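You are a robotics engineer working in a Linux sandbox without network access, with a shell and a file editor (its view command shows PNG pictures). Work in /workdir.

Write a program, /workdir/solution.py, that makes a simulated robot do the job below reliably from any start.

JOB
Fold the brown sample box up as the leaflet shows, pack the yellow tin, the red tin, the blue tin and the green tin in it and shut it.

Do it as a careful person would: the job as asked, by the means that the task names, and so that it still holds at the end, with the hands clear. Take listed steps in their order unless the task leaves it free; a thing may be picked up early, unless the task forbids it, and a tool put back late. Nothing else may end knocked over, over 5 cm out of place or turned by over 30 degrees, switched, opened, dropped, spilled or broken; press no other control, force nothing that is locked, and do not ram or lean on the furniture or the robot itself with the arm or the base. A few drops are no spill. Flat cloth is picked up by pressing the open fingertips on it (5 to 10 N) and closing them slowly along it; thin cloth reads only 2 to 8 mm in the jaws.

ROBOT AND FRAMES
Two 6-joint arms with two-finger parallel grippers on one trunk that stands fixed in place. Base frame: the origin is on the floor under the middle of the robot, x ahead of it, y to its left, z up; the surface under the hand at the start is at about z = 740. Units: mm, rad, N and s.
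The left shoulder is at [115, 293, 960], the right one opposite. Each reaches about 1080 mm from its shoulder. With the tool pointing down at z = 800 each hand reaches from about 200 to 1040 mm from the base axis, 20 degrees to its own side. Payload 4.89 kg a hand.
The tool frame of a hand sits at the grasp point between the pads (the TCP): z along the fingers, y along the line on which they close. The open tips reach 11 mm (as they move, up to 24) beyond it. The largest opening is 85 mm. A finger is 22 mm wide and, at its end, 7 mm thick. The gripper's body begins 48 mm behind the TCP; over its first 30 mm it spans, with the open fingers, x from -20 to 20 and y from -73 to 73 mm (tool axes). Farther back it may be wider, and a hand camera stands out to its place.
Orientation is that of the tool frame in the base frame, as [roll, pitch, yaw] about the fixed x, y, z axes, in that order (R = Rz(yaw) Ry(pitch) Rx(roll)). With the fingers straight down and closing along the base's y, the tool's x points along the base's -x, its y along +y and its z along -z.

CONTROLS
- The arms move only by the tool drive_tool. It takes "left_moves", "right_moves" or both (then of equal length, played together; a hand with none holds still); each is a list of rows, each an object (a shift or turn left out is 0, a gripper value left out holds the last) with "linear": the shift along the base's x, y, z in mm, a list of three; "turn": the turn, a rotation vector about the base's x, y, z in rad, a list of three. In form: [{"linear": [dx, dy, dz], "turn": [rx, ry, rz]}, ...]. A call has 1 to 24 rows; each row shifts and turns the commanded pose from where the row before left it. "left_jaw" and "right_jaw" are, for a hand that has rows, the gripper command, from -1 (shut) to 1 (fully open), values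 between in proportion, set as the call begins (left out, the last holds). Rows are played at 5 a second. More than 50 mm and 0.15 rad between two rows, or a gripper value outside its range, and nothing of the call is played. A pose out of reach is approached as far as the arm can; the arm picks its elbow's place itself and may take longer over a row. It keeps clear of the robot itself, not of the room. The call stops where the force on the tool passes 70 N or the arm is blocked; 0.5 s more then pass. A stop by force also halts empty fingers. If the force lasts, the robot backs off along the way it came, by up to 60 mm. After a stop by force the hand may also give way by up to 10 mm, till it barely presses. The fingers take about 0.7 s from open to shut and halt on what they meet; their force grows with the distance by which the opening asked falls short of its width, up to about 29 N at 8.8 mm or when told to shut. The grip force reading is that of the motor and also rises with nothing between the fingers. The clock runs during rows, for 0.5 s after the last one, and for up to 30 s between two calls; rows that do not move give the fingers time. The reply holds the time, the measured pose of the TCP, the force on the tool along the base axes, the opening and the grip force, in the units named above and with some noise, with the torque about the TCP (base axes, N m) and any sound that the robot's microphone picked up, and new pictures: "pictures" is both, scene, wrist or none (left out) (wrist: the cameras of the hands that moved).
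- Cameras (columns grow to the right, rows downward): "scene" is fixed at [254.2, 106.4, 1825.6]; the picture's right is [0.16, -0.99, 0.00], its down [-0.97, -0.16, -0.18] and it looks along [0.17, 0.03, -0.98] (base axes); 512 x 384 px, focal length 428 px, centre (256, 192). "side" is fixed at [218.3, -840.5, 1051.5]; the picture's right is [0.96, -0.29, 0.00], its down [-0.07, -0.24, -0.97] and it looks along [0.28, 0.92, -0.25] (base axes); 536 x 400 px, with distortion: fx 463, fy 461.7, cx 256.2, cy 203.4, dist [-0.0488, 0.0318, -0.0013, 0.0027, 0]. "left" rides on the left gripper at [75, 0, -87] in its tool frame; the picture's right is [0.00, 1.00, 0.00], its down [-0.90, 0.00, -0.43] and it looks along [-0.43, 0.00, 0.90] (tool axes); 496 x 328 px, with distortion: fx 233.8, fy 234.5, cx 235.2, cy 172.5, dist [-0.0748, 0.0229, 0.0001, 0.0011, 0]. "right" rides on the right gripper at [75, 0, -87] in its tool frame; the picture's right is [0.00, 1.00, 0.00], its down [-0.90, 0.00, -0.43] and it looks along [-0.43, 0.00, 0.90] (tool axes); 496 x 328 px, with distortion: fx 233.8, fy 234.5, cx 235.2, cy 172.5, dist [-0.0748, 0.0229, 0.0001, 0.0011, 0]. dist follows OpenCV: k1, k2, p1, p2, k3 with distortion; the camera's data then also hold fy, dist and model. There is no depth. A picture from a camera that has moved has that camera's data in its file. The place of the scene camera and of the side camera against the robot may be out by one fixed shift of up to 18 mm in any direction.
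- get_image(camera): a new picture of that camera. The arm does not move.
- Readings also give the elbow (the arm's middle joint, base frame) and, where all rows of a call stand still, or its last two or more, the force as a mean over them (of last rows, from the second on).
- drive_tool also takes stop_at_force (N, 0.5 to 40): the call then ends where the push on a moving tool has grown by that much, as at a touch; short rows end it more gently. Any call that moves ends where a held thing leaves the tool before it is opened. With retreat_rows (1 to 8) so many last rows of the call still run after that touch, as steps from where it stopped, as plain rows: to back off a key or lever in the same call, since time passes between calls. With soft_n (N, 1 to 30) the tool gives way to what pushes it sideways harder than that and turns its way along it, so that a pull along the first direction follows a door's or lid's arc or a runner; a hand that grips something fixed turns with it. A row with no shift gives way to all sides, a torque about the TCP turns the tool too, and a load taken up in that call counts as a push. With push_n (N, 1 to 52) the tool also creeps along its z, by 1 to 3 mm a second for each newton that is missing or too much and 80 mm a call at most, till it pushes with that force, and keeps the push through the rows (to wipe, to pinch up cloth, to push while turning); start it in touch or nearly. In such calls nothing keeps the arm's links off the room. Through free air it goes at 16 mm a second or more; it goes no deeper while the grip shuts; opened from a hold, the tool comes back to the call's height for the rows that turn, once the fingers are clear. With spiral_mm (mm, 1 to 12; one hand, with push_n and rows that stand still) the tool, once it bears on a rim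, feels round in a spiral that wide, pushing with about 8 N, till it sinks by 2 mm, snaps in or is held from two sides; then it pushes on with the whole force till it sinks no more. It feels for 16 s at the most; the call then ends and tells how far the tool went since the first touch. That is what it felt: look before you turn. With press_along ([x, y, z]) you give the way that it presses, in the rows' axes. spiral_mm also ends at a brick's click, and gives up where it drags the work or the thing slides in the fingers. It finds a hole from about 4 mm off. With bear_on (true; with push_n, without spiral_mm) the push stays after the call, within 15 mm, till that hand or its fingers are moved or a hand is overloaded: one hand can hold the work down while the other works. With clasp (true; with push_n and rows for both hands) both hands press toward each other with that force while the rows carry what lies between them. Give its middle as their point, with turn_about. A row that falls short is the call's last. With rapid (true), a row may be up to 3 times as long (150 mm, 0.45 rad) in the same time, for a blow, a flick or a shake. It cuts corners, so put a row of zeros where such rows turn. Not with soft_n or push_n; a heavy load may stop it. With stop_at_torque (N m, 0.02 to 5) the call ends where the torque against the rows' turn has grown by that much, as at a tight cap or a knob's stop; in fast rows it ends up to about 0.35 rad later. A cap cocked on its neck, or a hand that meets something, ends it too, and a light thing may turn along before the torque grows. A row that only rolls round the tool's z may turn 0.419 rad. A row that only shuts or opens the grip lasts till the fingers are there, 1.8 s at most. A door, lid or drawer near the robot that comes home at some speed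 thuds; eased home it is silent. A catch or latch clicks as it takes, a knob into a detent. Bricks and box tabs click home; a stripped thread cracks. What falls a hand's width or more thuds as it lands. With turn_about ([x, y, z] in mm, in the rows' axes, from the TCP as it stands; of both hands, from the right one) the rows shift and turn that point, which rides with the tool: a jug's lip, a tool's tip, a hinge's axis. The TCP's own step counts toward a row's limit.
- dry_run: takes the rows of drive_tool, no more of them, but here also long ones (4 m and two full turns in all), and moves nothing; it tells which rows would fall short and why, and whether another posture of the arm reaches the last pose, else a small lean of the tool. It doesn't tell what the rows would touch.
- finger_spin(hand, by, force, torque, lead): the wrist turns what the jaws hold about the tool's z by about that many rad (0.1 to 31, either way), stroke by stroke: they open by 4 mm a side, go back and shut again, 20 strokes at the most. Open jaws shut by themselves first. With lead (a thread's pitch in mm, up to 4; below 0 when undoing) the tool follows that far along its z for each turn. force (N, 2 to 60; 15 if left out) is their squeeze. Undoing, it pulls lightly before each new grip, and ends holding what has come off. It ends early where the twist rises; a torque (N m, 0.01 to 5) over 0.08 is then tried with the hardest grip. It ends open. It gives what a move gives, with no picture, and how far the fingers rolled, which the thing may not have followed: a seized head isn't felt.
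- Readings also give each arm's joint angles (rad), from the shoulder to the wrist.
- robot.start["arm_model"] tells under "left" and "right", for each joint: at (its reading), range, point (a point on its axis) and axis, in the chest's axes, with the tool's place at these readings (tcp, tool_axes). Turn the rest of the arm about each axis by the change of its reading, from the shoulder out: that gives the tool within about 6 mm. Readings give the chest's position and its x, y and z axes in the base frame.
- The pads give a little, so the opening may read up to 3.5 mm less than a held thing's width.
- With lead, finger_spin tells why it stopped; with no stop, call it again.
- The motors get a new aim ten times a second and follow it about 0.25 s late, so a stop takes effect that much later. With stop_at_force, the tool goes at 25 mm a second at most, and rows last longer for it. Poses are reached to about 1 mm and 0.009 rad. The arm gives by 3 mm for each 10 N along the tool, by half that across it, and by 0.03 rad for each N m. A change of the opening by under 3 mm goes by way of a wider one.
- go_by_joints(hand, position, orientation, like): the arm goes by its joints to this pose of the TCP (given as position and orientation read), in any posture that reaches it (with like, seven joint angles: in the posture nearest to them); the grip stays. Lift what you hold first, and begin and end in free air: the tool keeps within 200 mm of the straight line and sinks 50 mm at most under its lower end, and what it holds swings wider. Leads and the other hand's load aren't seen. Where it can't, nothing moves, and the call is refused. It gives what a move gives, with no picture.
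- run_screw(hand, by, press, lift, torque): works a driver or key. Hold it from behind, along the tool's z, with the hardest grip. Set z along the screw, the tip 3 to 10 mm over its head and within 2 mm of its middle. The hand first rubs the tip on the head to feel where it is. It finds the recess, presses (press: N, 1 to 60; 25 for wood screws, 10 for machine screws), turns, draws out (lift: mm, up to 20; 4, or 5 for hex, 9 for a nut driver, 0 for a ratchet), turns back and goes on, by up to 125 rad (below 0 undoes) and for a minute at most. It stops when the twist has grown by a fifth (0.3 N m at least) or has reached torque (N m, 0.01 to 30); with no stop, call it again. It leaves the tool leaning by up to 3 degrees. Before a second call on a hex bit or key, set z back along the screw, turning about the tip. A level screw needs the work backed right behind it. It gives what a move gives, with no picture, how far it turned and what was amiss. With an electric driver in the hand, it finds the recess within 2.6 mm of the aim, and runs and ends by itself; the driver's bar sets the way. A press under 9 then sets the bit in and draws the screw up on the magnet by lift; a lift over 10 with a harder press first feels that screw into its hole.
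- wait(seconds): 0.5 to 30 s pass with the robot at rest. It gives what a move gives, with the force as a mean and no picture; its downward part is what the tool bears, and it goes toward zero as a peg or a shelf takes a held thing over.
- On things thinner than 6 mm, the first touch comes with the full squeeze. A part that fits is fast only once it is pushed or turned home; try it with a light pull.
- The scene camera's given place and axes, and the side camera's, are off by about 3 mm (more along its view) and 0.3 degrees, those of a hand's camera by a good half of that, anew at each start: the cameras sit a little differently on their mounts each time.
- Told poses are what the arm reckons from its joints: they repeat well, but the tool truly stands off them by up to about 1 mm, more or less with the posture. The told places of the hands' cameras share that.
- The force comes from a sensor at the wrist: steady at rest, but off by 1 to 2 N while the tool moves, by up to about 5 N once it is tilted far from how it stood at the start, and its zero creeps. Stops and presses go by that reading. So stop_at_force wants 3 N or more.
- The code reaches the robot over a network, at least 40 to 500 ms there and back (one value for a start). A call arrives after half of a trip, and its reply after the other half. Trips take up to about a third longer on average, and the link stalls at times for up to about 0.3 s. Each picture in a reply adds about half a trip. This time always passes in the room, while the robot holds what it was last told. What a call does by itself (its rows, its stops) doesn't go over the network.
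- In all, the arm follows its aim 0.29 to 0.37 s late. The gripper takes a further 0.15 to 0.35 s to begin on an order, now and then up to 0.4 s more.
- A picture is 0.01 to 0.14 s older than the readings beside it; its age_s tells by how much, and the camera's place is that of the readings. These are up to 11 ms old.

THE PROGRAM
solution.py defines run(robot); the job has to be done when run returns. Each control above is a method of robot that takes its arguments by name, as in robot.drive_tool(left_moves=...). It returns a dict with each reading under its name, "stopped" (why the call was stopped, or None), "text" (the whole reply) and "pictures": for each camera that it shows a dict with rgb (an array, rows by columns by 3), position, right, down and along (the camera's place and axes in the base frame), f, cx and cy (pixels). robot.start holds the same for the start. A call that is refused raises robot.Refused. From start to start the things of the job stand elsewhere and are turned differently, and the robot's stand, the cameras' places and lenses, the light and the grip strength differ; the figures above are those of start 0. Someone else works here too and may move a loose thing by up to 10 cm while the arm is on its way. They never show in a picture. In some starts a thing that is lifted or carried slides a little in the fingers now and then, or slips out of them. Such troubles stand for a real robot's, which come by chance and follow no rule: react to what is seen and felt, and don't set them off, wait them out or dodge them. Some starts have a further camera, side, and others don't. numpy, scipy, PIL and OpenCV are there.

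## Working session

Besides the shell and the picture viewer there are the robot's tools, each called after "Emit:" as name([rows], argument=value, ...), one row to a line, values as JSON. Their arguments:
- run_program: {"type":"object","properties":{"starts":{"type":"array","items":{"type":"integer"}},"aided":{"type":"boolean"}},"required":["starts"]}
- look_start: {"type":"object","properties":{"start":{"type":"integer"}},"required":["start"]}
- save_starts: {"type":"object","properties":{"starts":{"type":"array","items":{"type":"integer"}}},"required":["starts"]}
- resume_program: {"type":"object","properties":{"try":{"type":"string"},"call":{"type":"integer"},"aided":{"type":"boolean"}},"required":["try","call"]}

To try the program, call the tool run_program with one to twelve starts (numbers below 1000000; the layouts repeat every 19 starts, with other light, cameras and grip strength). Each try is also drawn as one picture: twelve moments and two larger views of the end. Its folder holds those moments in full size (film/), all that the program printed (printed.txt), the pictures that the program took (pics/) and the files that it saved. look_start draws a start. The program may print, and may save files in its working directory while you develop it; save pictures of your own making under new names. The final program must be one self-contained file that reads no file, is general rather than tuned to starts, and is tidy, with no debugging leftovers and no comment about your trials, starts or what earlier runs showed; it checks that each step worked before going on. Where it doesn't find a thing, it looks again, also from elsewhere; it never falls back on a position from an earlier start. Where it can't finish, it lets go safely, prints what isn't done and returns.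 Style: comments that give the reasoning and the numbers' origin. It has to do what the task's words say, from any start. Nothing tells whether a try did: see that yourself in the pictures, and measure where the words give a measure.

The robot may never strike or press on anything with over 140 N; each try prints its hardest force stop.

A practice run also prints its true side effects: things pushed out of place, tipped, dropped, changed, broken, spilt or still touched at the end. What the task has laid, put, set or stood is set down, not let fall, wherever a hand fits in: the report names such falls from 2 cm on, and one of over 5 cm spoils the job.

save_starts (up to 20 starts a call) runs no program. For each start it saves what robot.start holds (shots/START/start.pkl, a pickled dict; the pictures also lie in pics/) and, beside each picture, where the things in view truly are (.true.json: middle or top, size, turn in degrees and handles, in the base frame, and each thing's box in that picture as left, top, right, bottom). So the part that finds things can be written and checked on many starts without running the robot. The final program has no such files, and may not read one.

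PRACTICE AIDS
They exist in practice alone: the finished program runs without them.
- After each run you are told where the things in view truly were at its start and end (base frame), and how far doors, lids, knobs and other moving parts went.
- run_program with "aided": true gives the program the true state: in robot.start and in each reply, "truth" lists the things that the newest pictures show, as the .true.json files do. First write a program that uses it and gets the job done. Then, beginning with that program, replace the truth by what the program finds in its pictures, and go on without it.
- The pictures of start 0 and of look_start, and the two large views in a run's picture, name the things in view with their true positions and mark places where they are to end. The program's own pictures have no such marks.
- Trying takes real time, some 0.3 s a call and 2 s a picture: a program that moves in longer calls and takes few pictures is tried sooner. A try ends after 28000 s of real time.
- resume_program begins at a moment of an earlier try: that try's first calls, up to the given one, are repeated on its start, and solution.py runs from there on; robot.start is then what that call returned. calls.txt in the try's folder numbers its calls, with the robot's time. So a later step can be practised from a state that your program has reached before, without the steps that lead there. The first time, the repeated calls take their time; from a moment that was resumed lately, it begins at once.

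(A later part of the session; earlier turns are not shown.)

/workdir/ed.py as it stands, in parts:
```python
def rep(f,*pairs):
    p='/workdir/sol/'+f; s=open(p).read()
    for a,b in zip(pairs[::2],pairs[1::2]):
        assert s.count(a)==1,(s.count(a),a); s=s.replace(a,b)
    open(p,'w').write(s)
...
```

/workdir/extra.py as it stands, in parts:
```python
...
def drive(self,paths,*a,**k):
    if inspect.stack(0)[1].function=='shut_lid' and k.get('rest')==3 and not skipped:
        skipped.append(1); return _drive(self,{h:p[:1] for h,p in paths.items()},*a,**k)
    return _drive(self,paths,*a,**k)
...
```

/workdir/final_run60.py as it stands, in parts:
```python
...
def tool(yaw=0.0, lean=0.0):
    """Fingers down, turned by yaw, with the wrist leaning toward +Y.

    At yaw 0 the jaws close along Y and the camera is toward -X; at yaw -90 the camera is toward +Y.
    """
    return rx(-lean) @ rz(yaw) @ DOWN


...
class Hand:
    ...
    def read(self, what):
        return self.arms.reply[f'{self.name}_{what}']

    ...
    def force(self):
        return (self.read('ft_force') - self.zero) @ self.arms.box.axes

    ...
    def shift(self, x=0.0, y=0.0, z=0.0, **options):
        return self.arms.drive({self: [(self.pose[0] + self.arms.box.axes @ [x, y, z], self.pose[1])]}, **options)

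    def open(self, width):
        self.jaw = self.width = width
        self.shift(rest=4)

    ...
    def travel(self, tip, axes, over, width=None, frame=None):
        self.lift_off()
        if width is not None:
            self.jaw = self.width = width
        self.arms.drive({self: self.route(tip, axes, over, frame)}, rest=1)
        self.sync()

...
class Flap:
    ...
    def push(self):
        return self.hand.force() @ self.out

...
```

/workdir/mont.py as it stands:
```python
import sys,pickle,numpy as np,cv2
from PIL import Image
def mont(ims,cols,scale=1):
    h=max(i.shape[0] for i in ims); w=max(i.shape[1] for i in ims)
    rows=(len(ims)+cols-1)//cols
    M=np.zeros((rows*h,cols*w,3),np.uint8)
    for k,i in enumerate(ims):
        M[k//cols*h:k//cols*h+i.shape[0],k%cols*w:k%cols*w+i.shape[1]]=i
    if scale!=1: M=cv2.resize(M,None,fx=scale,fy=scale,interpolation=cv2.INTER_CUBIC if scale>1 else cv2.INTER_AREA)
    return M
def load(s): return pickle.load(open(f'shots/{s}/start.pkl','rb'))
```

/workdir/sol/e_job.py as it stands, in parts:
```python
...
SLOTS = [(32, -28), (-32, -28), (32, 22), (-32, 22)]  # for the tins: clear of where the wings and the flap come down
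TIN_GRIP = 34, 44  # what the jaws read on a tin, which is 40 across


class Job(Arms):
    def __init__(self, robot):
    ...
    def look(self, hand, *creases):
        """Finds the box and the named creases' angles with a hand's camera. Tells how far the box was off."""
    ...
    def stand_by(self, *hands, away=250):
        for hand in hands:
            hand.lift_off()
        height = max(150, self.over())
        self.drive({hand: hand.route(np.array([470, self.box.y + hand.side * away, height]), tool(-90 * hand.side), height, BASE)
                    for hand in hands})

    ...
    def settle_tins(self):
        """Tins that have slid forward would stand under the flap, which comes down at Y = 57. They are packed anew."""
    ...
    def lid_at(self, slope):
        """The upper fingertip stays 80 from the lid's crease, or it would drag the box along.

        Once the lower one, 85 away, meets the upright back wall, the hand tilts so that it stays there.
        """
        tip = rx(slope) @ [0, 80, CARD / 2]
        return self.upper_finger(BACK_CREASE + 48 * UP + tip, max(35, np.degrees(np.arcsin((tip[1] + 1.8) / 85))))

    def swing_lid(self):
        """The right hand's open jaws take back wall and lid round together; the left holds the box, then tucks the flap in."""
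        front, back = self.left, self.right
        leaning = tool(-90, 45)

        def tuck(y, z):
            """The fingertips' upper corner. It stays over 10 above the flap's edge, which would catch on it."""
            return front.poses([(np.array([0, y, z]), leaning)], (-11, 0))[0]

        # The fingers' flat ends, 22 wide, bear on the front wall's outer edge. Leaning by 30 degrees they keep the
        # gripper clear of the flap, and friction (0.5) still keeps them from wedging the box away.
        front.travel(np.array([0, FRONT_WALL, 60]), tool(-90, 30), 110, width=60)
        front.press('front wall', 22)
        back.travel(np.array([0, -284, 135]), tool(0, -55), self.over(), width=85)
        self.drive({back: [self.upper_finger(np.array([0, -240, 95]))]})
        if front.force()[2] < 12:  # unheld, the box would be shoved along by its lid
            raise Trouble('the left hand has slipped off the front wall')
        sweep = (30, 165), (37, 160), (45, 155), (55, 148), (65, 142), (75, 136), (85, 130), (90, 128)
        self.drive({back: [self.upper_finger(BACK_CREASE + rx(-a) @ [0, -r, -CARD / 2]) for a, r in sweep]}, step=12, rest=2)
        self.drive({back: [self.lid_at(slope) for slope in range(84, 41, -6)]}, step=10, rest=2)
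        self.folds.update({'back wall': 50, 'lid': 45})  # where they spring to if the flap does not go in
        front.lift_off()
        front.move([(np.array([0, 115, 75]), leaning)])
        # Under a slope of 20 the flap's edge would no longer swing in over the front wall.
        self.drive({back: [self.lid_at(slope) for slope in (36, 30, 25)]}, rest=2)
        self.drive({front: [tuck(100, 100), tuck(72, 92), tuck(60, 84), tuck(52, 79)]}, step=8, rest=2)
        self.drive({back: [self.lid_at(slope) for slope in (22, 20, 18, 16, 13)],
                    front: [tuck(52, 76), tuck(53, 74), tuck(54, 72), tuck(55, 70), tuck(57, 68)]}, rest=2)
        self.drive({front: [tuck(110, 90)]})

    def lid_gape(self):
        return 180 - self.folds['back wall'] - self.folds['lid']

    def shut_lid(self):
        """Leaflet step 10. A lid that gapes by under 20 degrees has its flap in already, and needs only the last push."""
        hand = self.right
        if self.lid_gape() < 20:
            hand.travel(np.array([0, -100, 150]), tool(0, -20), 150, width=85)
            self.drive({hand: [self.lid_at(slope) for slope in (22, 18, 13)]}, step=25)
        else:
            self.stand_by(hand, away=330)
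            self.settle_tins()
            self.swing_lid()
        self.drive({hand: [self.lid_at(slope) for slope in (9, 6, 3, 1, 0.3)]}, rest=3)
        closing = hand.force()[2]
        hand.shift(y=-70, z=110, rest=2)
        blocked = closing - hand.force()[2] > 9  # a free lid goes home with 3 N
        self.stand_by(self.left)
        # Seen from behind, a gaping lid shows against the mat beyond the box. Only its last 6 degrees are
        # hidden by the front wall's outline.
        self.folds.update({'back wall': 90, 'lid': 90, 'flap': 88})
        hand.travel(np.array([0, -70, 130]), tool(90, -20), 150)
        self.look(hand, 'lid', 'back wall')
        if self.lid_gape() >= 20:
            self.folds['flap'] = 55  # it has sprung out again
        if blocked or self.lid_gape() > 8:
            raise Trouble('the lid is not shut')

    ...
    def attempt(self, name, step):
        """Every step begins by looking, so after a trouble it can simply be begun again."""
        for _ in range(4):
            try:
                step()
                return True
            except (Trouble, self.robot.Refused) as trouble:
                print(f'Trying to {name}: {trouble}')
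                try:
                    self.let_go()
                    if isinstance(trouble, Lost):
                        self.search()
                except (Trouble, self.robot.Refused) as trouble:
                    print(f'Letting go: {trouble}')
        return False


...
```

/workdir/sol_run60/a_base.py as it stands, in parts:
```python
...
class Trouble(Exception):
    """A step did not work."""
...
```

```bash
cd /workdir; cat sol/b_vision.py | sed -n 1,260p
```

```text
# ---------------------------------------------------------------- pictures

class Picture:
    """A picture with its camera, and with how card-like or mat-like each pixel is."""

    def __init__(self, data, name, mount=(0, 0, 0)):
        self.name = name
        self.data = data
        self.axes = np.array([data['right'], data['down'], data['along']], float)
        self.place = np.array(data['position'], float) + np.asarray(mount) @ self.axes
        self.rgb = cv2.GaussianBlur(np.asarray(data['rgb'], np.float32), (0, 0), 0.7)
        self.rgb *= max(1.0, 70 / (self.rgb.mean() + 1))  # in a dim picture, shaded card would count as black
        red, green, blue = np.moveaxis(self.rgb, 2, 0)
        self.redness = red - green  # changes in proportion across an edge, so it places the edge
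        # Ratios do not depend on the light's strength, and taken against the mat's own not on its colour either.
        # Red to green is then 0.14 for grey things and 0.21 for card; red to blue is 0.1 and 0.26, less in glare.
        # The tests on blue keep the arms' light blue caps out of the mat.
        greenish = (self.redness < -0.03 * (red + green + 20)) & (blue - green < -0.4 * self.redness) & (blue < 235)
        to_green, to_blue = [(red - other) / (red + other + 20) for other in (green, blue)]
        to_green -= np.median(np.append(to_green[greenish], -0.13))
        to_blue -= np.median(np.append(to_blue[greenish], -0.04))
        brightness = self.rgb.mean(2)
        self.mat = (to_green < 0.075) & (to_blue > -0.07) & (blue < 235)
        self.card = (to_green > 0.12) & (to_blue > 0.215 - brightness / 2500) & (brightness > 26)
        self.likeness = self.card.astype(np.float32) - self.mat

    def pixels(self, points, mount=(0, 0, 0)):
        """Where base-frame points show, as array indices (column, row); far outside if out of view."""
        local = (points - self.place) @ self.axes.T - mount
        depth = np.maximum(local[..., 2], 1.0)
        x, y = local[..., 0] / depth, local[..., 1] / depth
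        r2 = x * x + y * y
        k1, k2, p1, p2, k3 = self.data.get('dist', np.zeros(5))
        within = np.minimum(r2, 2.5)  # the lens model holds within the picture alone
        gain = 1 + within * (k1 + within * (k2 + within * k3)) + 2 * (p1 * y + p2 * x) * (r2 < 2.5)
        u = self.data['f'] * (x * gain + p2 * within) + self.data['cx']
        v = self.data.get('fy', self.data['f']) * (y * gain + p1 * within) + self.data['cy']
        return np.clip(np.stack([u, v], -1) - 0.5, -3000, 3000)

    def top_view(self, image, middle, half, cell, z=0.0):
        """The image laid on the level plane z above the mat: rows run along x, columns along y."""
        steps = [np.arange(-(h // cell), h // cell + 1) * cell for h in np.broadcast_to(half, 2)]
        x, y = np.meshgrid(middle[0] + steps[0], middle[1] + steps[1], indexing='ij')
        return sample(image, self.pixels(np.stack([x, y, np.full(x.shape, TABLE + z)], -1)))


def sample(image, pixels):
    """The image's values at a 2-D array of pixels; 0 outside it."""
    return cv2.remap(image.astype(np.float32), pixels.astype(np.float32), None, cv2.INTER_LINEAR)


def fill(size, polygons):
    mask = np.zeros(size, np.uint8)
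    for corners in polygons:
        cv2.fillConvexPoly(mask, cv2.convexHull(np.round(corners * 16).astype(np.int32)), 1, shift=4)
    return mask


def search_box(picture, shape, guess, reach, turns, cell=4):
    """The frame near the guess in which the box's outline has card inside and mat round it."""
    half = 340  # the flat blank reaches 293 from its origin
    view = picture.top_view(picture.likeness, guess.origin, reach + half, cell)
    size = 2 * (half // cell) + 1
    best = (-np.inf, guess)
    for angle in guess.angle + np.asarray(turns):
        shadows = []
        for corners in shape:  # raised panels hide the part of the mat that lies behind them
            ray = Frame(guess.x, guess.y, angle).out(corners) - picture.place
            on_mat = picture.place + ray * (TABLE - picture.place[2]) / np.minimum(ray[:, 2:], -30)
            shadows.append((on_mat - guess.origin)[:, 1::-1] / cell + size // 2)
        inside = fill((size, size), shadows)
        ring = cv2.dilate(inside, np.ones((9, 9))) - inside
        rim = inside - cv2.erode(inside, np.ones((9, 9)))
        score = cv2.matchTemplate(view, (0.15 * inside + rim - 1.15 * ring).astype(np.float32), cv2.TM_CCORR)
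        i, j = np.unravel_index(score.argmax(), score.shape)
        if score[i, j] > best[0]:
            best = (score[i, j], Frame(guess.x + (i - score.shape[0] // 2) * cell,
                                       guess.y + (j - score.shape[1] // 2) * cell, angle))
    return best[1]


def search_fold(pictures, frame, folds, tipped, name):
    """The angle of one crease at which the box's outline agrees best with the pictures."""
    def agreement(angle):
        shape = card_shape({**folds, name: angle}, tipped)
        return sum(p.likeness[fill(p.mat.shape, [p.pixels(frame.out(c)) for c in shape]) > 0].sum() for p in pictures)

    # Of angles that look alike, as when the panel shows against other card, the expected one is kept.
    expected = folds.get(name, 0.0)
    return max(expected + np.arange(-120, 61, 5.0), key=lambda a: agreement(a) - 4 * abs(a - expected) if a > -25 else -np.inf)


def outline_edges(picture, frame, shape, width):
    """Points of the box's outline and the card's edge found within width pixels of each.

    Gives each point as two corners (indices) and a share between them, its outward direction in
    the picture and the edge's pixel; last comes the number of points that the picture can judge.
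    """
    pixels = [picture.pixels(frame.out(corners)) for corners in shape]
    covered = fill(picture.mat.shape, pixels)
    first, second, share, start = [], [], [], 0
    for corners in pixels:
        hull = cv2.convexHull(corners.astype(np.float32), clockwise=False, returnPoints=False)[:, 0]
        for a, b in zip(hull, np.roll(hull, -1)):
            count = int(min(np.linalg.norm(corners[b] - corners[a]), 400) / 4)
            first += [start + a] * count
            second += [start + b] * count
            share += list((np.arange(count) + 0.5) / max(count, 1))
        start += len(corners)
    first, second, share = np.array(first, int), np.array(second, int), np.array(share)[:, None]
    corners, pixels = frame.out(np.vstack(shape)), np.vstack(pixels)
    at = picture.pixels(corners[first] * (1 - share) + corners[second] * share)
    along = pixels[second] - pixels[first]
    outward = along[:, ::-1] * [1, -1] / np.linalg.norm(along, axis=1, keepdims=True)

    steps = np.arange(-width - 3, width + 3.1, 0.5)
    line = at[:, None] + outward[:, None] * steps[:, None]
    height, breadth = covered.shape
    in_view = ((at > 4) & (at < [breadth - 5, height - 5])).all(1)
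    exposed = in_view & (sample(covered, line[:, (steps > 1.9) & (steps < 5.1)]).max(1) < 0.3)
    redness, likeness = sample(picture.redness, line), sample(picture.likeness, line)
    # An edge has card 3 pixels inside and mat 3 pixels outside; it lies where the redness falls fastest.
    fall = (redness[:, 4:-8] - redness[:, 8:-4]) * ((likeness[:, :-12] > 0.5) & (likeness[:, 12:] < -0.5))
    peak = (fall * (1 - 0.3 * np.abs(steps[6:-6]) / width)).argmax(1)
    weight = np.maximum(fall - 0.5 * fall.max(1, keepdims=True), 0) * (np.abs(np.arange(fall.shape[1]) - peak[:, None]) < 5)
    found = exposed & (weight.sum(1) > 0)
    offset = (weight @ steps[6:-6]) / (weight.sum(1) + 1e-9)
    # Mat inside the outline speaks against it. Card outside it says little, as wood has the same colour.
    inside, outside = likeness[:, np.abs(np.abs(steps) - 3) < 0.1].T
    counts = exposed * np.maximum(found | (inside < -0.5), 0.25 * (np.minimum(inside, outside) > 0.5))
    edge = at + outward * offset[:, None]
    return first[found], second[found], share[found], outward[found], edge[found], counts.sum()


class Fit:
    """The box's frame, the named crease angles and the named cameras' shifts that suit the pictures best."""

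    def __init__(self, pictures, frame, folds, tipped=False, creases=(), cameras=()):
        self.creases, self.cameras, self.tipped = list(creases), list(cameras), tipped
        self.folds = dict(folds)
        start = np.array([frame.x, frame.y, frame.angle] + [folds.get(c, 0.0) for c in creases] + [0.0] * 3 * len(cameras))
        # What the pictures leave open stays as it was thought to be. A hand camera sits within about
        # 2 mm of its told place, the scene camera within 18.
        spread = np.array([30, 30, 10] + [20] * len(creases) + [12 if c == 'scene' else 2 for c in cameras for _ in 'xyz'], float)
        values = start.copy()
        for width in (14, 8, 5, 3, 3):  # pixels; the band in which edges are sought narrows as the fit settles
            shape = self.take(values)
            edges = [outline_edges(picture, self.frame, shape, width) for picture in pictures]
            for _ in range(2):
                misses = self.misses(values, pictures, edges)
                slopes = np.array([self.misses(values + d, pictures, edges) - misses
                                   for d in 0.1 * np.eye(len(values))]).T / 0.1
                weight = 1 / (1 + (misses / (width / 4)) ** 2) ** 2
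                normal = slopes.T @ (slopes * weight[:, None]) + np.diag(spread ** -2)
                values = values - np.linalg.solve(normal, slopes.T @ (weight * misses) + (values - start) / spread ** 2)
        self.hits = int((np.abs(self.misses(values, pictures, edges)) < 2).sum())
        self.share = self.hits / max(sum(e[-1] for e in edges), 1)
        doubt = np.sqrt(np.diag(np.linalg.inv(normal))[:2])  # of the place, for an error of one pixel at each point
        self.sharp = self.hits > 40 and doubt.max() < 1.0

    def good(self, expected):
        """A box that seems to have left its expected frame needs the better proof."""
        return self.sharp and self.share > (0.6 if self.frame.gap(expected) < 12 else 0.75)

    def take(self, values):
        self.frame = Frame(*values[:3])
        self.folds.update(zip(self.creases, values[3:]))
        self.mounts = dict(zip(self.cameras, values[3 + len(self.creases):].reshape(-1, 3)))
        return card_shape(self.folds, self.tipped)

    def misses(self, values, pictures, edges):
        corners = np.vstack(self.take(values))
        corners = self.frame.out(corners)
        misses = []
        for picture, (first, second, share, outward, edge, _) in zip(pictures, edges):
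            mount = self.mounts.get(picture.name, np.zeros(3))
            at = picture.pixels(corners[first] * (1 - share) + corners[second] * share, mount)
            misses.append(((at - edge) * outward).sum(1))
        return np.concatenate(misses)
```

```bash
cd /workdir; sed -n 651,665p sol_run60/e_job.py; python - <<'E'
from PIL import Image
fs=['runs/067_start236/pics/441_right.png','runs/067_start236/pics/452_right.png','runs/067_start236/pics/454_right.png','runs/067_start236/film/01_873s.png']
ims=[Image.open(f).convert('RGB') for f in fs]
W=1000;m=Image.new('RGB',(W,660))
for i,im in enumerate(ims):
    im=im.resize((496,328)); m.paste(im,((i%2)*500,(i//2)*330))
m.save('v/a.png')
E
grep -n "shut_lid\|!!\| L #" runs/060_start236/log.txt | tail -75 | cut -c1-190 | grep "L #\|!!"; grep -n "shut_lid\|!!\| L #" runs/055_start230/log.txt | tail -60 | cut -c1-190 | grep "L #\|!!"
```

```text
        back.travel(np.array([0, -70, 130]), tool(90, -20), 150)
        self.look(back, 'lid', 'back wall')
        if blocked or self.folds['back wall'] + self.folds['lid'] < 170:
            raise Trouble('the lid is not shut')

    # ------------------------------------------------------------ the whole

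    def steps(self):
        yield 'find the blank', self.survey
        yield 'fold the first side up', lambda: self.fold_side(self.first)
        yield 'make room for the front', lambda: self.place_box(FRONT_STAGE, (88 * self.first, -30), 90, 1, 7)
        yield 'fold the second side up', lambda: self.fold_side(-self.first)
        yield 'fold the near front ear in', lambda: self.fold_front_ear(-1)
        yield 'fold the far front ear in', lambda: self.fold_front_ear(1)
        yield 'fold the front wall up', self.raise_front_wallgrep: runs/060_start236/log.txt: No such file or directory
grep: runs/055_start230/log.txt: No such file or directory
```

View /workdir/v/a.png

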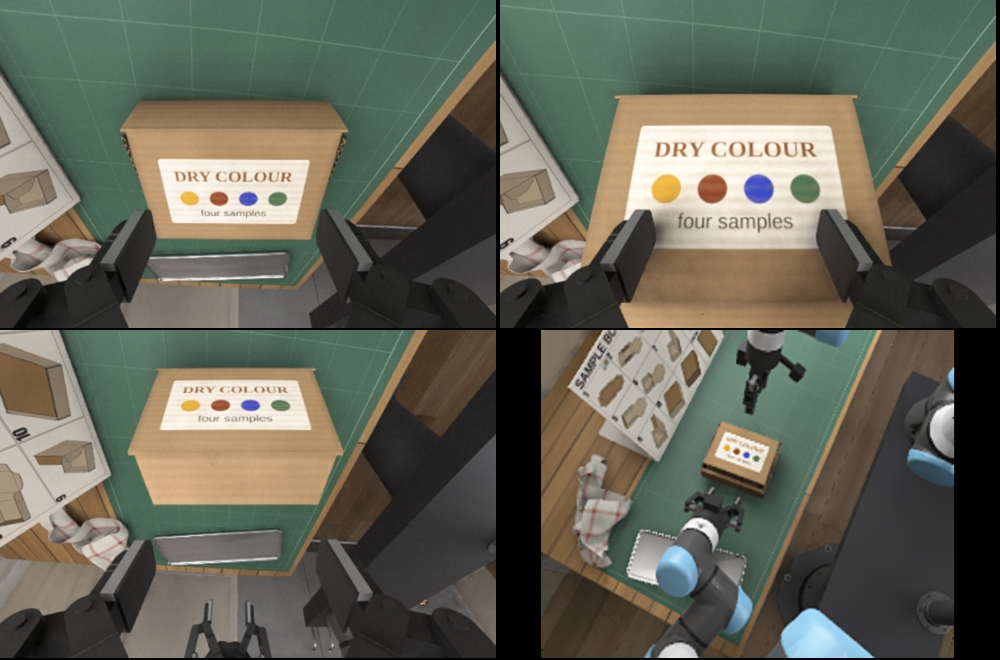

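```bash
cd /workdir; sed -n 1,40p sol/a_base.py; python - <<'E'
from ed import rep
rep('e_job.py','''        self.folds.update({'back wall': 50, 'lid': 45})  # where they spring to if the flap does not go in
''','''        self.folds.update(LID_SPRUNG)
''')
rep('e_job.py','''TIN_GRIP = 34, 44  # what the jaws read on a tin, which is 40 across
''','''TIN_GRIP = 34, 44  # what the jaws read on a tin, which is 40 across
LID_SHUT = {'back wall': 90, 'lid': 90, 'flap': 88}
LID_SPRUNG = {'back wall': 50, 'lid': 45, 'flap': 55}  # where the creases go back to if the flap does not stay in
''')
s=open('sol/e_job.py').read()
a=s.index("    def shut_lid(self):"); b=s.index("    # ------------------------------------------------------------ the whole")
s=s[:a]+'''    def see_lid(self):
        """From behind, a gaping lid shows against the mat beyond the box. The front wall's outline hides its last 6 degrees."""
        self.stand_by(self.left)
        self.right.travel(np.array([0, -70, 130]), tool(90, -20), 150)
        self.folds.update(LID_SHUT)
        with suppress(Lost):
            self.look(self.right, 'lid', 'back wall')
            if self.lid_gape() < 20:
                return
        self.folds.update(LID_SPRUNG)
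        self.look(self.right, 'lid', 'back wall')

    def shut_lid(self):
        """Leaflet step 10. A lid that gapes by under 20 degrees has its flap in already, and needs only the last push."""
        hand = self.right
        if self.lid_gape() < 20:
            self.see_lid()
        if self.lid_gape() < 20:
            hand.travel(np.array([0, -100, 150]), tool(0, -20), 150, width=85)
            self.drive({hand: [self.lid_at(slope) for slope in (22, 18, 13)]}, step=25)
        else:
            self.stand_by(hand, away=330)
            self.settle_tins()
            self.swing_lid()
        self.drive({hand: [self.lid_at(slope) for slope in (9, 6, 3, 1, 0.3)]}, rest=3)
        closing = hand.force()[2]
        hand.shift(y=-70, z=110, rest=2)
        blocked = closing - hand.force()[2] > 9  # a free lid goes home with 3 N
        self.see_lid()
        if blocked or self.lid_gape() > 8:
            raise Trouble('the lid is not shut')

'''+s[b:]
open('sol/e_job.py','w').write(s)
E
sed -i 's/^from math import/from contextlib import suppress\nfrom math import/' sol/a_base.py; grep -n "^import\|^from" sol/*.py
```

```text
"""Fold the sample box as its leaflet shows, pack the four tins and shut the lid.

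One hand holds the card while the other folds. The box is found, and each fold is checked, by
fitting a hinged model of the card to its outline against the green mat. Lengths are in mm and
angles in degrees. The box frame has its origin on the mat under the middle of the box's floor,
X across the sides, Y toward the front wall and z up.
"""
import cv2
import numpy as np
from scipy.spatial.transform import Rotation

TABLE = 740.0  # height of the mat in the base frame
UP = np.array([0.0, 0.0, 1.0])
DOWN = np.diag([-1.0, 1.0, -1.0])  # tool at yaw 0: fingers down, closing along y, camera toward -x


class Trouble(Exception):
    """A step did not work."""


class Lost(Trouble):
    """The box is not where it was."""


def turn(axis, degrees):
    return Rotation.from_rotvec(np.radians(degrees) * np.asarray(axis, float)).as_matrix()


def rx(degrees):
    return turn([1, 0, 0], degrees)


def rz(degrees):
    return turn(UP, degrees)


def cos(degrees):
    return np.cos(np.radians(degrees))


sol/a_base.py:8:import cv2
sol/a_base.py:9:import numpy as np
sol/a_base.py:10:from scipy.spatial.transform import Rotation
sol/z_dev.py:4:import inspect, pickle, base64, builtins, traceback, time as _time
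```

```bash
cd /workdir; sed -i 's/^import cv2$/from contextlib import suppress\n\nimport cv2/' sol/a_base.py; sed -n 6,14p sol/a_base.py; ./mk dev
```

```text
X across the sides, Y toward the front wall and z up.
"""
from contextlib import suppress

import cv2
import numpy as np
from scipy.spatial.transform import Rotation

TABLE = 740.0  # height of the mat in the base frame
1502 solution.py
```

Emit:
resume_program(try="060_start236", call=364, aided=true)

```text
start 236: the program ran to its end; ended at 1028 s after 93 calls; force stops 0; side effects: none; picture: runs/068_start236/film.png
truly, at the start (base frame, mm): brown sample box middle [425.0, -185.0, 741.0], turned 176.0 degrees; yellow tin middle [393.0, 136.0, 754.0], turned -98.0 degrees; brown sample box inside top [425.0, -186.0, 743.0], turned 176.0 degrees; red tin middle [458.0, 166.0, 754.0], turned -84.0 degrees; blue tin middle [528.0, 165.0, 754.0], turned -70.0 degrees; green tin middle [593.0, 195.0, 754.0], turned -56.0 degrees; brown sample box left front ear middle [542.0, -97.0, 741.0], turned to -0.0 degrees (shut 90.0, open 0.0); brown sample box left side middle [536.0, -192.0, 741.0], turned to 0.0 degrees (shut 90.0, open 0.0); sample tray middle [493.0, 165.0, 744.0], turned -78.0 degrees; brown sample box front wall middle [432.0, -92.0, 741.0], turned to -0.0 degrees (shut 90.0, open 0.0); brown sample box wall top middle [433.0, -64.0, 741.0], turned to -0.0 degrees (shut 90.0, open 0.0); brown sample box left back ear middle [529.0, -285.0, 741.0], turned to 0.0 degrees (shut 90.0, open 0.0); brown sample box inner wall middle [435.0, -37.0, 741.0], turned to 0.0 degrees (shut 90.0, open 0.0); sample box leaflet middle [793.0, -244.0, 873.0], turned -88.0 degrees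; brown sample box back wall middle [419.0, -278.0, 741.0], turned to -0.0 degrees (shut 90.0, open 0.0); brown sample box right front ear middle [321.0, -83.0, 741.0], turned to -0.0 degrees (shut 90.0, open 0.0)
truly, at the end (base frame, mm): brown sample box middle [485.0, -121.0, 741.0], turned -173.0 degrees; yellow tin middle [519.0, -146.0, 753.0], turned -141.0 degrees; brown sample box inside top [485.0, -122.0, 743.0], turned -173.0 degrees; red tin middle [456.0, -153.0, 753.0], turned -129.0 degrees; blue tin middle [513.0, -94.0, 753.0], turned -125.0 degrees; green tin middle [450.0, -102.0, 753.0], turned -116.0 degrees; brown sample box lid middle [485.0, -128.0, 790.0], turned to 91.9 degrees (shut 90.0, open 0.0); brown sample box back wall middle [493.0, -190.0, 766.0], turned to 87.3 degrees (shut 90.0, open 0.0); brown sample box right back ear middle [433.0, -193.0, 766.0], turned to 89.4 degrees (shut 90.0, open 0.0); brown sample box left back ear middle [552.0, -179.0, 766.0], turned to 89.4 degrees (shut 90.0, open 0.0); brown sample box right lid wing middle [406.0, -134.0, 772.0], turned to 97.3 degrees (shut 90.0, open 0.0); brown sample box left lid wing middle [564.0, -116.0, 772.0], turned to 97.2 degrees (shut 90.0, open 0.0); brown sample box right side middle [398.0, -131.0, 766.0], turned to 89.1 degrees (shut 90.0, open 0.0); brown sample box left side middle [571.0, -111.0, 766.0], turned to 89.1 degrees (shut 90.0, open 0.0); brown sample box wall top middle [477.0, -55.0, 790.0], turned to 87.5 degrees (shut 90.0, open 0.0); brown sample box lid flap middle [478.0, -63.0, 771.0], turned to 87.6 degrees (shut 90.0, open 0.0)
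truly, parts that move: brown sample box left front ear turns from 90 (shut) to 0 (open) degrees: -0 at the start, -0 to -0 on the way, -0 at the end; brown sample box left side turns from 90 (shut) to 0 (open) degrees: 0 at the start, 0 to 89.4 on the way, 89.1 at the end; brown sample box front wall turns from 90 (shut) to 0 (open) degrees: -0 at the start, -0 to 90.5 on the way, 89.4 at the end; brown sample box wall top turns from 90 (shut) to 0 (open) degrees: -0 at the start, -0 to 87.7 on the way, 87.5 at the end; brown sample box left back ear turns from 90 (shut) to 0 (open) degrees: 0 at the start, 0 to 109 on the way, 89.4 at the end; brown sample box inner wall turns from 90 (shut) to 0 (open) degrees: 0 at the start, 0 to 91.6 on the way, 91.6 at the end; brown sample box back wall turns from 90 (shut) to 0 (open) degrees: -0 at the start, -0 to 91.3 on the way, 87.3 at the end; brown sample box right front ear turns from 90 (shut) to 0 (open) degrees: -0 at the start, -0 to -0 on the way, -0 at the end
w85.1 o[-2  3 20]
#54 t946 lift_off:596/swing_lid |l [ 1.1 65.9 51. ] F[-1  0  0] w59.1 left-tool
#55 t947 lift_off:596/swing_lid |l [ 1.5 65.  73.6] F[0 0 0] w59.1
#56 t948 swing_lid:1309/shut_lid |l [ -0.3 114.5  75.1] F[ 0  0 -1] w59.1
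#57 t950 swing_lid:1311/shut_lid |r [  1.4 -34.8  67.3] F[-1 -2  4] w85.1
#58 t954 swing_lid:1312/shut_lid |l [-0.  59.6 70.8] F[0 3 1] w59.6
#59 t956 swing_lid:1313/shut_lid |l [-0.2 64.2 60.3] F[-1  1  0] w59.1 |r [  1.3 -32.   60.3] F[-1 -4 12] w85.1
#60 t957 swing_lid:1315/shut_lid |l [ -0.5 117.3  82.2] F[-1 -1 -1] w59.1
#61 t960 shut_lid:1344/_run_code |r [  2.5 -33.3  49.4] F[-2 -9 22] w83.5
#62 t962 shut_lid:1346/_run_code |r [  0.3 -99.9 151.4] F[ 1  0 -1] w85.1
#64 t968 travel:570/see_lid |r [  0.9 -70.8 132.3] F[ 0  0 -1] w85.1
  L #65 right (484.1 -125.3 6.2) gap 6.5 n274 1.00   Lid=86~0 BW=88~0 | T err [ 0.7 -1.8] -0 tilt 0; S+ 89 S- 89 WT 88 be+ 89 be- 89 BW 87 Lid 86 w+ 98 w- 98 Fl
!! Trying to shut: the lid is not shut
#71 t982 travel:570/see_lid |r [  0.8 -69.5 130. ] F[ 0  0 -1] w85.1
  L #72 right (484.3 -124.9 6.3) gap 0.6 n280 1.00   Lid=86~0 BW=88~0 | T err [ 0.5 -2.2] -0 tilt 0; S+ 89 S- 89 WT 88 be+ 89 be- 89 BW 87 Lid 86 w+ 98 w- 98 Fl
#73 t986 travel:570/shut_lid |r [ -0.8 -99.9 150.1] F[ 0  0 -1] w85.1
#74 t989 shut_lid:1339/_run_code |r [ -0.3 -31.9  53.6] F[ 0  0 -1] w85.1
#75 t991 shut_lid:1344/_run_code |r [ -0.  -30.2  40.1] F[0 0 1] w85.1
#76 t993 shut_lid:1346/_run_code |r [  -0.6 -100.3  149.6] F[1 0 0] w85.1
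#78 t998 travel:570/see_lid |r [ -0.5 -70.5 130.8] F[ 0  0 -1] w85.1
  L #79 right (484.0 -122.3 6.6) gap 3.3 n236 1.00   Lid=90~0 BW=89~0 | T err [ 0.8 -1.8] 0 tilt 0; S+ 89 S- 89 WT 88 be+ 89 be- 89 BW 87 Lid 92 w+ 97 w- 97 Fl
AGAIN
#85 t1011 travel:570/see_lid |r [  0.2 -70.  129.6] F[ 0  0 -2] w85.1
  L #86 right (483.8 -122.1 6.6) gap 0.3 n240 1.00   Lid=90~0 BW=89~0 | T err [ 1. -2.] 0 tilt 0; S+ 89 S- 89 WT 88 be+ 89 be- 89 BW 87 Lid 92 w+ 97 w- 97 Fl 88
#87 t1016 travel:570/shut_lid |r [   0.2 -100.   150.4] F[ 1  0 -1] w85.1
#88 t1018 shut_lid:1339/_run_code |r [  0.4 -30.8  53. ] F[ 0 -1 -1] w85.1
#89 t1021 shut_lid:1344/_run_code |r [  0.6 -29.9  40. ] F[ 1 -1  1] w85.1
#90 t1023 shut_lid:1346/_run_code |r [  0.8 -99.9 149.4] F[ 1  0 -1] w85.1
#92 t1028 travel:570/see_lid |r [  0.1 -70.6 130.4] F[ 0 -1  0] w85.1
  L #93 right (483.5 -119.1 6.6) gap 3.3 n241 0.91   Lid=90~0 BW=120~0 | T err [ 1.3 -2.1] 0 tilt 0; S+ 89 S- 89 WT 88 be+ 89 be- 89 BW 87 Lid 92 w+ 97 w- 97 Fl
```

```bash
cd /workdir; sed -n 20,75p runs/068_start236/log.txt | cut -c1-230 | grep -v "let_go"
```

```text
#20 t873 shut_lid:1346/_run_code |r [   0.  -100.9  159.5] F[ 0  0 -2] w85.1  
#21 t876 stand_by:836/see_lid |l [ 12.8 249.4 216.7] F[ 0  0 -1] w60.0  
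#22 t880 travel:570/see_lid |r [ -0.2 -70.2 129.6] F[ 0  0 -2] w85.1  
  L #23 right (483.5 -131.9 5.9) gap 3.9 n273 1.00   Lid=84~0 BW=87~0 | T err [ 1.3 -2.2] 0 tilt 0; S+ 89 S- 89 WT 88 be+ 89 be- 89 BW 87 Lid 84 w+ 98 w- 98 Fl 92
!! Trying to shut: the lid is not shut
#28 t890 stand_by:836/see_lid |l [ 12.3 249.7 150. ] F[ 0  0 -1] w60.0  
#29 t893 travel:570/see_lid |r [  0.2 -69.8 131.2] F[ 0  0 -2] w85.1  
  L #30 right (483.8 -132.0 5.9) gap 0.4 n265 1.00   Lid=84~0 BW=87~0 | T err [ 1.  -2.1] 0 tilt 0; S+ 89 S- 89 WT 88 be+ 89 be- 89 BW 87 Lid 84 w+ 98 w- 98 Fl 92
#31 t897 travel:570/shut_lid |r [   0.3 -100.2  150. ] F[ 0  0 -2] w85.1  
#32 t899 shut_lid:1339/_run_code |r [  0.3 -31.3  53.4] F[ 0 -1  0] w85.1  
#33 t902 shut_lid:1344/_run_code |r [  0.6 -29.4  43.1] F[-2  0  7] w85.1  
#34 t904 shut_lid:1346/_run_code |r [  0.2 -99.7 149.1] F[ 0 -1 -2] w85.1  
#35 t905 stand_by:836/see_lid |l [ 11.9 250.2 150. ] F[ 0 -1 -1] w60.0  
#36 t909 travel:570/see_lid |r [ -1.1 -70.6 130.4] F[ 0  0 -2] w85.1  
  L #37 right (484.3 -136.2 5.8) gap 4.7 n222 0.84   Lid=43~0 BW=69~0 | T err [1.1 4.2] 0 tilt 0; S+ 89 S- 89 WT 88 be+ 89 be- 89 BW 57 Lid 55 w+ 98 w- 98 Fl 48
  L #38 right (484.3 -136.3 5.8) gap 0.1 n222 0.94   Lid=43~0 BW=69~0 | T err [1.2 4.2] 0 tilt 0; S+ 89 S- 89 WT 88 be+ 89 be- 89 BW 57 Lid 55 w+ 98 w- 98 Fl 48
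!! Trying to shut: the lid is not shut
#43 t920 stand_by:836/shut_lid |r [ -47.2 -325.6  205.4] F[ 1 -1  0] w85.1  
#44 t923 travel:570/view |l [  0.3  85.  205.4] F[ 0 -1 -1] w60.0  
  L #45 left (482.0 -129.6 5.6) gap 7.5 n92 0.82   | T err [ 2.7 -2.7] 0 tilt 0; S+ 89 S- 89 FW 89 WT 88 IW 92 be- 89 Lid 50 w+ 98 w- 98 Fl 48
  tins #46 left yellow [ 30.3 -28.6] err [ 3.  -0.9 13. ] red [-32.9 -28.4] err [ 3.  -0.9 13. ] blue [30.9 22.6] err [ 2.5 -0.9 13. ] green [-32.4  22.8] err [ 2.5 -1.9 13. ]
#47 t926 travel:570/swing_lid |l [ 0.4 65.6 60. ] F[0 0 0] w60.0  
#48 t929 touch:582/press |l [ 0.4 65.6 51. ] F[0 0 1] w60.5 touch 
#49 t931 press:589/swing_lid |l [ 1.2 65.3 50.5] F[-3  1 20] w62.1  
#50 t935 travel:570/swing_lid |r [  -0.1 -283.2  134.6] F[ 0  0 -5] w85.1 o[-2  0 20]  
#51 t936 swing_lid:1301/shut_lid |r [   0.2 -264.2   60.4] F[ 0  0 -4] w85.1 o[-2  1 21]  
#52 t942 swing_lid:1305/shut_lid |r [ -0.4 -94.3  95.1] F[ 0 -1 -4] w85.1 o[-3  2 21]  
#53 t944 swing_lid:1306/shut_lid |r [  0.3 -40.9  75.8] F[-1 -2  1] w85.1 o[-2  3 20]  
#54 t946 lift_off:596/swing_lid |l [ 1.1 65.9 51. ] F[-1  0  0] w59.1 left-tool 
#55 t947 lift_off:596/swing_lid |l [ 1.5 65.  73.6] F[0 0 0] w59.1  
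#56 t948 swing_lid:1309/shut_lid |l [ -0.3 114.5  75.1] F[ 0  0 -1] w59.1  
#57 t950 swing_lid:1311/shut_lid |r [  1.4 -34.8  67.3] F[-1 -2  4] w85.1  
#58 t954 swing_lid:1312/shut_lid |l [-0.  59.6 70.8] F[0 3 1] w59.6  
#59 t956 swing_lid:1313/shut_lid |l [-0.2 64.2 60.3] F[-1  1  0] w59.1 |r [  1.3 -32.   60.3] F[-1 -4 12] w85.1  
#60 t957 swing_lid:1315/shut_lid |l [ -0.5 117.3  82.2] F[-1 -1 -1] w59.1  
#61 t960 shut_lid:1344/_run_code |r [  2.5 -33.3  49.4] F[-2 -9 22] w83.5  
#62 t962 shut_lid:1346/_run_code |r [  0.3 -99.9 151.4] F[ 1  0 -1] w85.1  
#63 t964 stand_by:836/see_lid |l [ 12.  249.6 216.6] F[ 0 -1 -1] w59.1  
#64 t968 travel:570/see_lid |r [  0.9 -70.8 132.3] F[ 0  0 -1] w85.1  
  L #65 right (484.1 -125.3 6.2) gap 6.5 n274 1.00   Lid=86~0 BW=88~0 | T err [ 0.7 -1.8] -0 tilt 0; S+ 89 S- 89 WT 88 be+ 89 be- 89 BW 87 Lid 86 w+ 98 w- 98 Fl 91
!! Trying to shut: the lid is not shut
#70 t978 stand_by:836/see_lid |l [ 13.2 250.  149.5] F[ 0  1 -1] w59.1  
#71 t982 travel:570/see_lid |r [  0.8 -69.5 130. ] F[ 0  0 -1] w85.1  
  L #72 right (484.3 -124.9 6.3) gap 0.6 n280 1.00   Lid=86~0 BW=88~0 | T err [ 0.5 -2.2] -0 tilt 0; S+ 89 S- 89 WT 88 be+ 89 be- 89 BW 87 Lid 86 w+ 98 w- 98 Fl 91
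```

```bash
cd /workdir; mv extra.py extra_gape.py; python - <<'E'
from ed import rep
rep('e_job.py','''simply be begun again."""
        for _ in range(4):''','''simply be begun again."""
        for _ in range(5):''')
E
./mk final; awk 'length>130{print FILENAME": "FNR": "length}' solution.py; python -m pyflakes solution.py 2>&1 | head; grep -n "tare" solution.py; (time NEAR=8 python mock.py) 2>&1 | tail -15; cp solution.py final_run69.py; cp -r sol sol_run69
```

```text
1401 solution.py
python3.13: No module named pyflakes
474:    def tare(self):
581:        self.tare()
626:        hand.tare()
    for n in map(int,sys.argv[1:] or range(19)): main(n)
                                                 ~~~~^^^
  File "/workdir/mock.py", line 54, in main
    r.name=name.replace('fold the ',''); step()
                                         ~~~~^^
  File "solution.py", line 1343, in shut_lid
    self.swing_lid()
    ~~~~~~~~~~~~~~^^
  File "solution.py", line 1303, in swing_lid
    raise Trouble('the left hand has slipped off the front wall')
Trouble: the left hand has slipped off the front wall

real	0m5.681s
user	0m5.623s
sys	0m0.152s
```

```bash
cd /workdir; cat mock.py | cut -c1-220; sed -n 470,480p solution.py
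```

```text
# kinematic smoke test: no physics, vision stubbed; checks rows, reach ring and joint 6
import sys,os,inspect
from mont import load
import tv
from kin import Kin,clearance
os.makedirs('/tmp/mk',exist_ok=True)
src=''.join(open('/workdir/sol/'+f).read() for f in sorted(os.listdir('/workdir/sol')) if f[0] in'abcde')
exec(compile(src,'solution.py','exec'))
class R:
    class Refused(Exception): pass
    def __init__(s,st): s.start=st; s.r=dict(st); s.t=0; s.n=0; s.pics=0; s.worst={}; s.q6={}; s.name=''; s.K={n:Kin(st,n) for n in('left','right')}; s.near={}; [k.ik(np.array(st[n+'_position']),k.R0) for n,k in s.K.item
    def drive_tool(s,**k):
        r=s.r=dict(s.r); r['stopped']=None; s.n+=1; fn=[f.function for f in inspect.stack(0)]; r['text']='click' if 'latch_tabs' in fn and 'touch' in fn or s.job.clicks==1 else ''
        for h in s.job.hands:
            rows=k.get(h.name+'_moves')
            if not rows: continue
            assert 1<=len(rows)<=24 and -1<=k[h.name+'_jaw']<=1
            p=np.array(r[h.name+'_position'],float); M=Rotation.from_euler('xyz',r[h.name+'_orientation'])
            for row in rows:
                assert np.linalg.norm(row['linear'])<=50 and np.linalg.norm(row['turn'])<=.15,row
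                p=p+row['linear']; M=Rotation.from_rotvec(row['turn'])*M
                if 'stop_at_force' in k and p[2]<740+tip_reach(h.width)+.5: break
                A=M.as_matrix(); w=p-236*A[:,2]; m=h.reach(w)
                ac=np.cross(-UP,A[:,2]); ln=ac/max(np.linalg.norm(ac),1e-9)*np.arccos(np.clip(-A[2,2],-1,1)); yaw=heading((Rotation.from_rotvec(-ln).as_matrix()@A@DOWN)[:,0])
                q=s.q6[h.name]=wrap(yaw-h.mid_yaw(w),s.q6.get(h.name,0))
                K=s.K[h.name]; K.ik(p,A); s.cnt=getattr(s,'cnt',0)+1
                if K.err>3 or (K.q<K.rng[:,0]).any() or (K.q>K.rng[:,1]).any(): s.worst[(s.name,h.name[0],'ik')]=(round(K.err),[int(i) for i in np.where((K.q<K.rng[:,0])|(K.q>K.rng[:,1]))[0]])
                if ('left_moves' in k)!=('right_moves' in k) and (s.cnt%2 or row is rows[-1]):
                    c=clearance(s.K['left'],s.K['right'])
                    if c[0]<s.near.get(s.name,(NEAR,))[0]: s.near[s.name]=(round(c[0]),c[1],c[2],fn[3] if fn[2] in('move','travel','shift') else fn[2])
                if m<-28: key=(s.name,h.name[0],'r'); s.worst[key]=max(s.worst.get(key,0),round(-m)); 
                if abs(q)>171: s.worst[(s.name,h.name[0],'q6')]=round(q)
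            r[h.name+'_position']=p.tolist(); r[h.name+'_orientation']=M.as_euler('xyz').tolist()
            w=(k[h.name+'_jaw']+1)*42.5
            r[h.name+'_width']=w if w>0 else 40 if 'pack_tin' in fn else 9.5 if s.job.folds['inner wall']>50 and 'fold_ear' not in fn else 3
            if 'bear_on' in k: r[h.name+'_still pressing with']=30
        s.t+=len(rows or k['left_moves'])*.2+.9
        if 'stop_at_force' in k: r['stopped']='the force changed by as much'
        return r
    def wait(s,seconds): s.t+=seconds; return s.r
    def get_image(s,camera): s.pics+=1; return s.start
NEAR=float(os.environ.get('NEAR',25))
def main(n):
    st=load(n); T=tv.truth(n); b=T['brown sample box']; r=R(st); job=Job(r); r.job=job
    true=Frame(*b['centre'][:2],b['yaw']+180)
    def survey():
        job.box=true; job.search_=None
        job.mat=Mat([Picture(st['pictures'][c],c) for c in('scene','left','right')],true,card_shape({})); job.first=max((1,-1),key=job.ease_of_side)
    job.survey=survey; job.look=lambda *a:(job.picture('left'),0)[1]; job.picture=lambda c:r.get_image(c)
    job.tins_in=lambda *a:{c:job.box.out([*sl,0]) if c in job.packed else np.array([*T[c+' tin']['centre'][:2],740]) for c,sl in zip(TIN_HUES,SLOTS)}
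    job.set_tin_down=lambda *a:None; job.tin_miss=lambda *a:np.zeros(2)
    Flap.push=lambda s:12; Hand.force=lambda s:np.array([5,5,5.]); o=''
    for name,step in job.steps():
        r.name=name.replace('fold the ',''); step()
        if 'room' in name: S=FRONT_STAGE if 'front' in name else BACK_STAGE; o+=' -> (%.0f %.0f %.0f) m%.0f'%(job.box.x,job.box.y,job.box.angle,S.margin(job,job.box.origin,job.box.angle))
        if name=='find the blank': o='%d (%.0f %.0f %.0f) first %d'%(n,true.x,true.y,true.angle,job.first)
    print(o,'t%.0f calls %d pics %d'%(r.t,r.n,r.pics),r.worst,r.near)
for n in map(int,sys.argv[1:] or range(19)): main(n)

    def force(self):
        return (self.read('ft_force') - self.zero) @ self.arms.box.axes

    def tare(self):
        self.zero = np.array(self.read('ft_force'))

    def reach(self, points):
        """How far base-frame points lie within the ring, 330 to 870 mm from its foot, where the upright tool works well."""
        radius = np.linalg.norm(points[..., :2] - self.foot, axis=-1)
        return np.minimum(radius - 330, 870 - radius)
```

```bash
cd /workdir; sed -i 's/np.array(\[5,5,5.\])/np.array([5,5,15.])/' mock.py; (time NEAR=8 python mock.py 0 3 7 11 15) 2>&1 | tail -15 | cut -c1-250
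```

```text
0 (468 -100 -7) first 1 -> (468 -100 -7) m25 -> (460 -90 5) m25 t730 calls 276 pics 47 {} {'far back ear in': (4, 'w3', 'cam', 'fold_ear'), 'far wing in': (5, 'cam', 'w2', 'fold')}
3 (570 -190 9) first -1 -> (550 -190 -10) m18 -> (525 -125 5) m25 t752 calls 284 pics 49 {} {'far back ear in': (3, 'w3', 'cam', 'fold_ear'), 'far wing in': (4, 'cam', 'w2', 'fold')}
7 (417 -208 -28) first 1 -> (485 -210 -10) m25 -> (465 -140 10) m27 t751 calls 284 pics 49 {} {'far back ear in': (4, 'w3', 'cam', 'fold_ear'), 'far wing in': (3, 'cam', 'w2', 'fold')}
11 (557 -168 4) first 1 -> (557 -168 4) m20 -> (530 -120 5) m25 t734 calls 276 pics 47 {} {'far back ear in': (3, 'w3', 'cam', 'fold_ear'), 'far wing in': (4, 'cam', 'w2', 'fold')}
15 (391 -80 29) first 1 -> (405 -80 0) m25 -> (405 -40 5) m25 t741 calls 282 pics 49 {} {'far back ear in': (4, 'w3', 'cam', 'fold_ear'), 'far wing in': (6, 'cam', 'w2', 'fold')}

real	0m23.950s
user	0m23.976s
sys	0m0.128s
```

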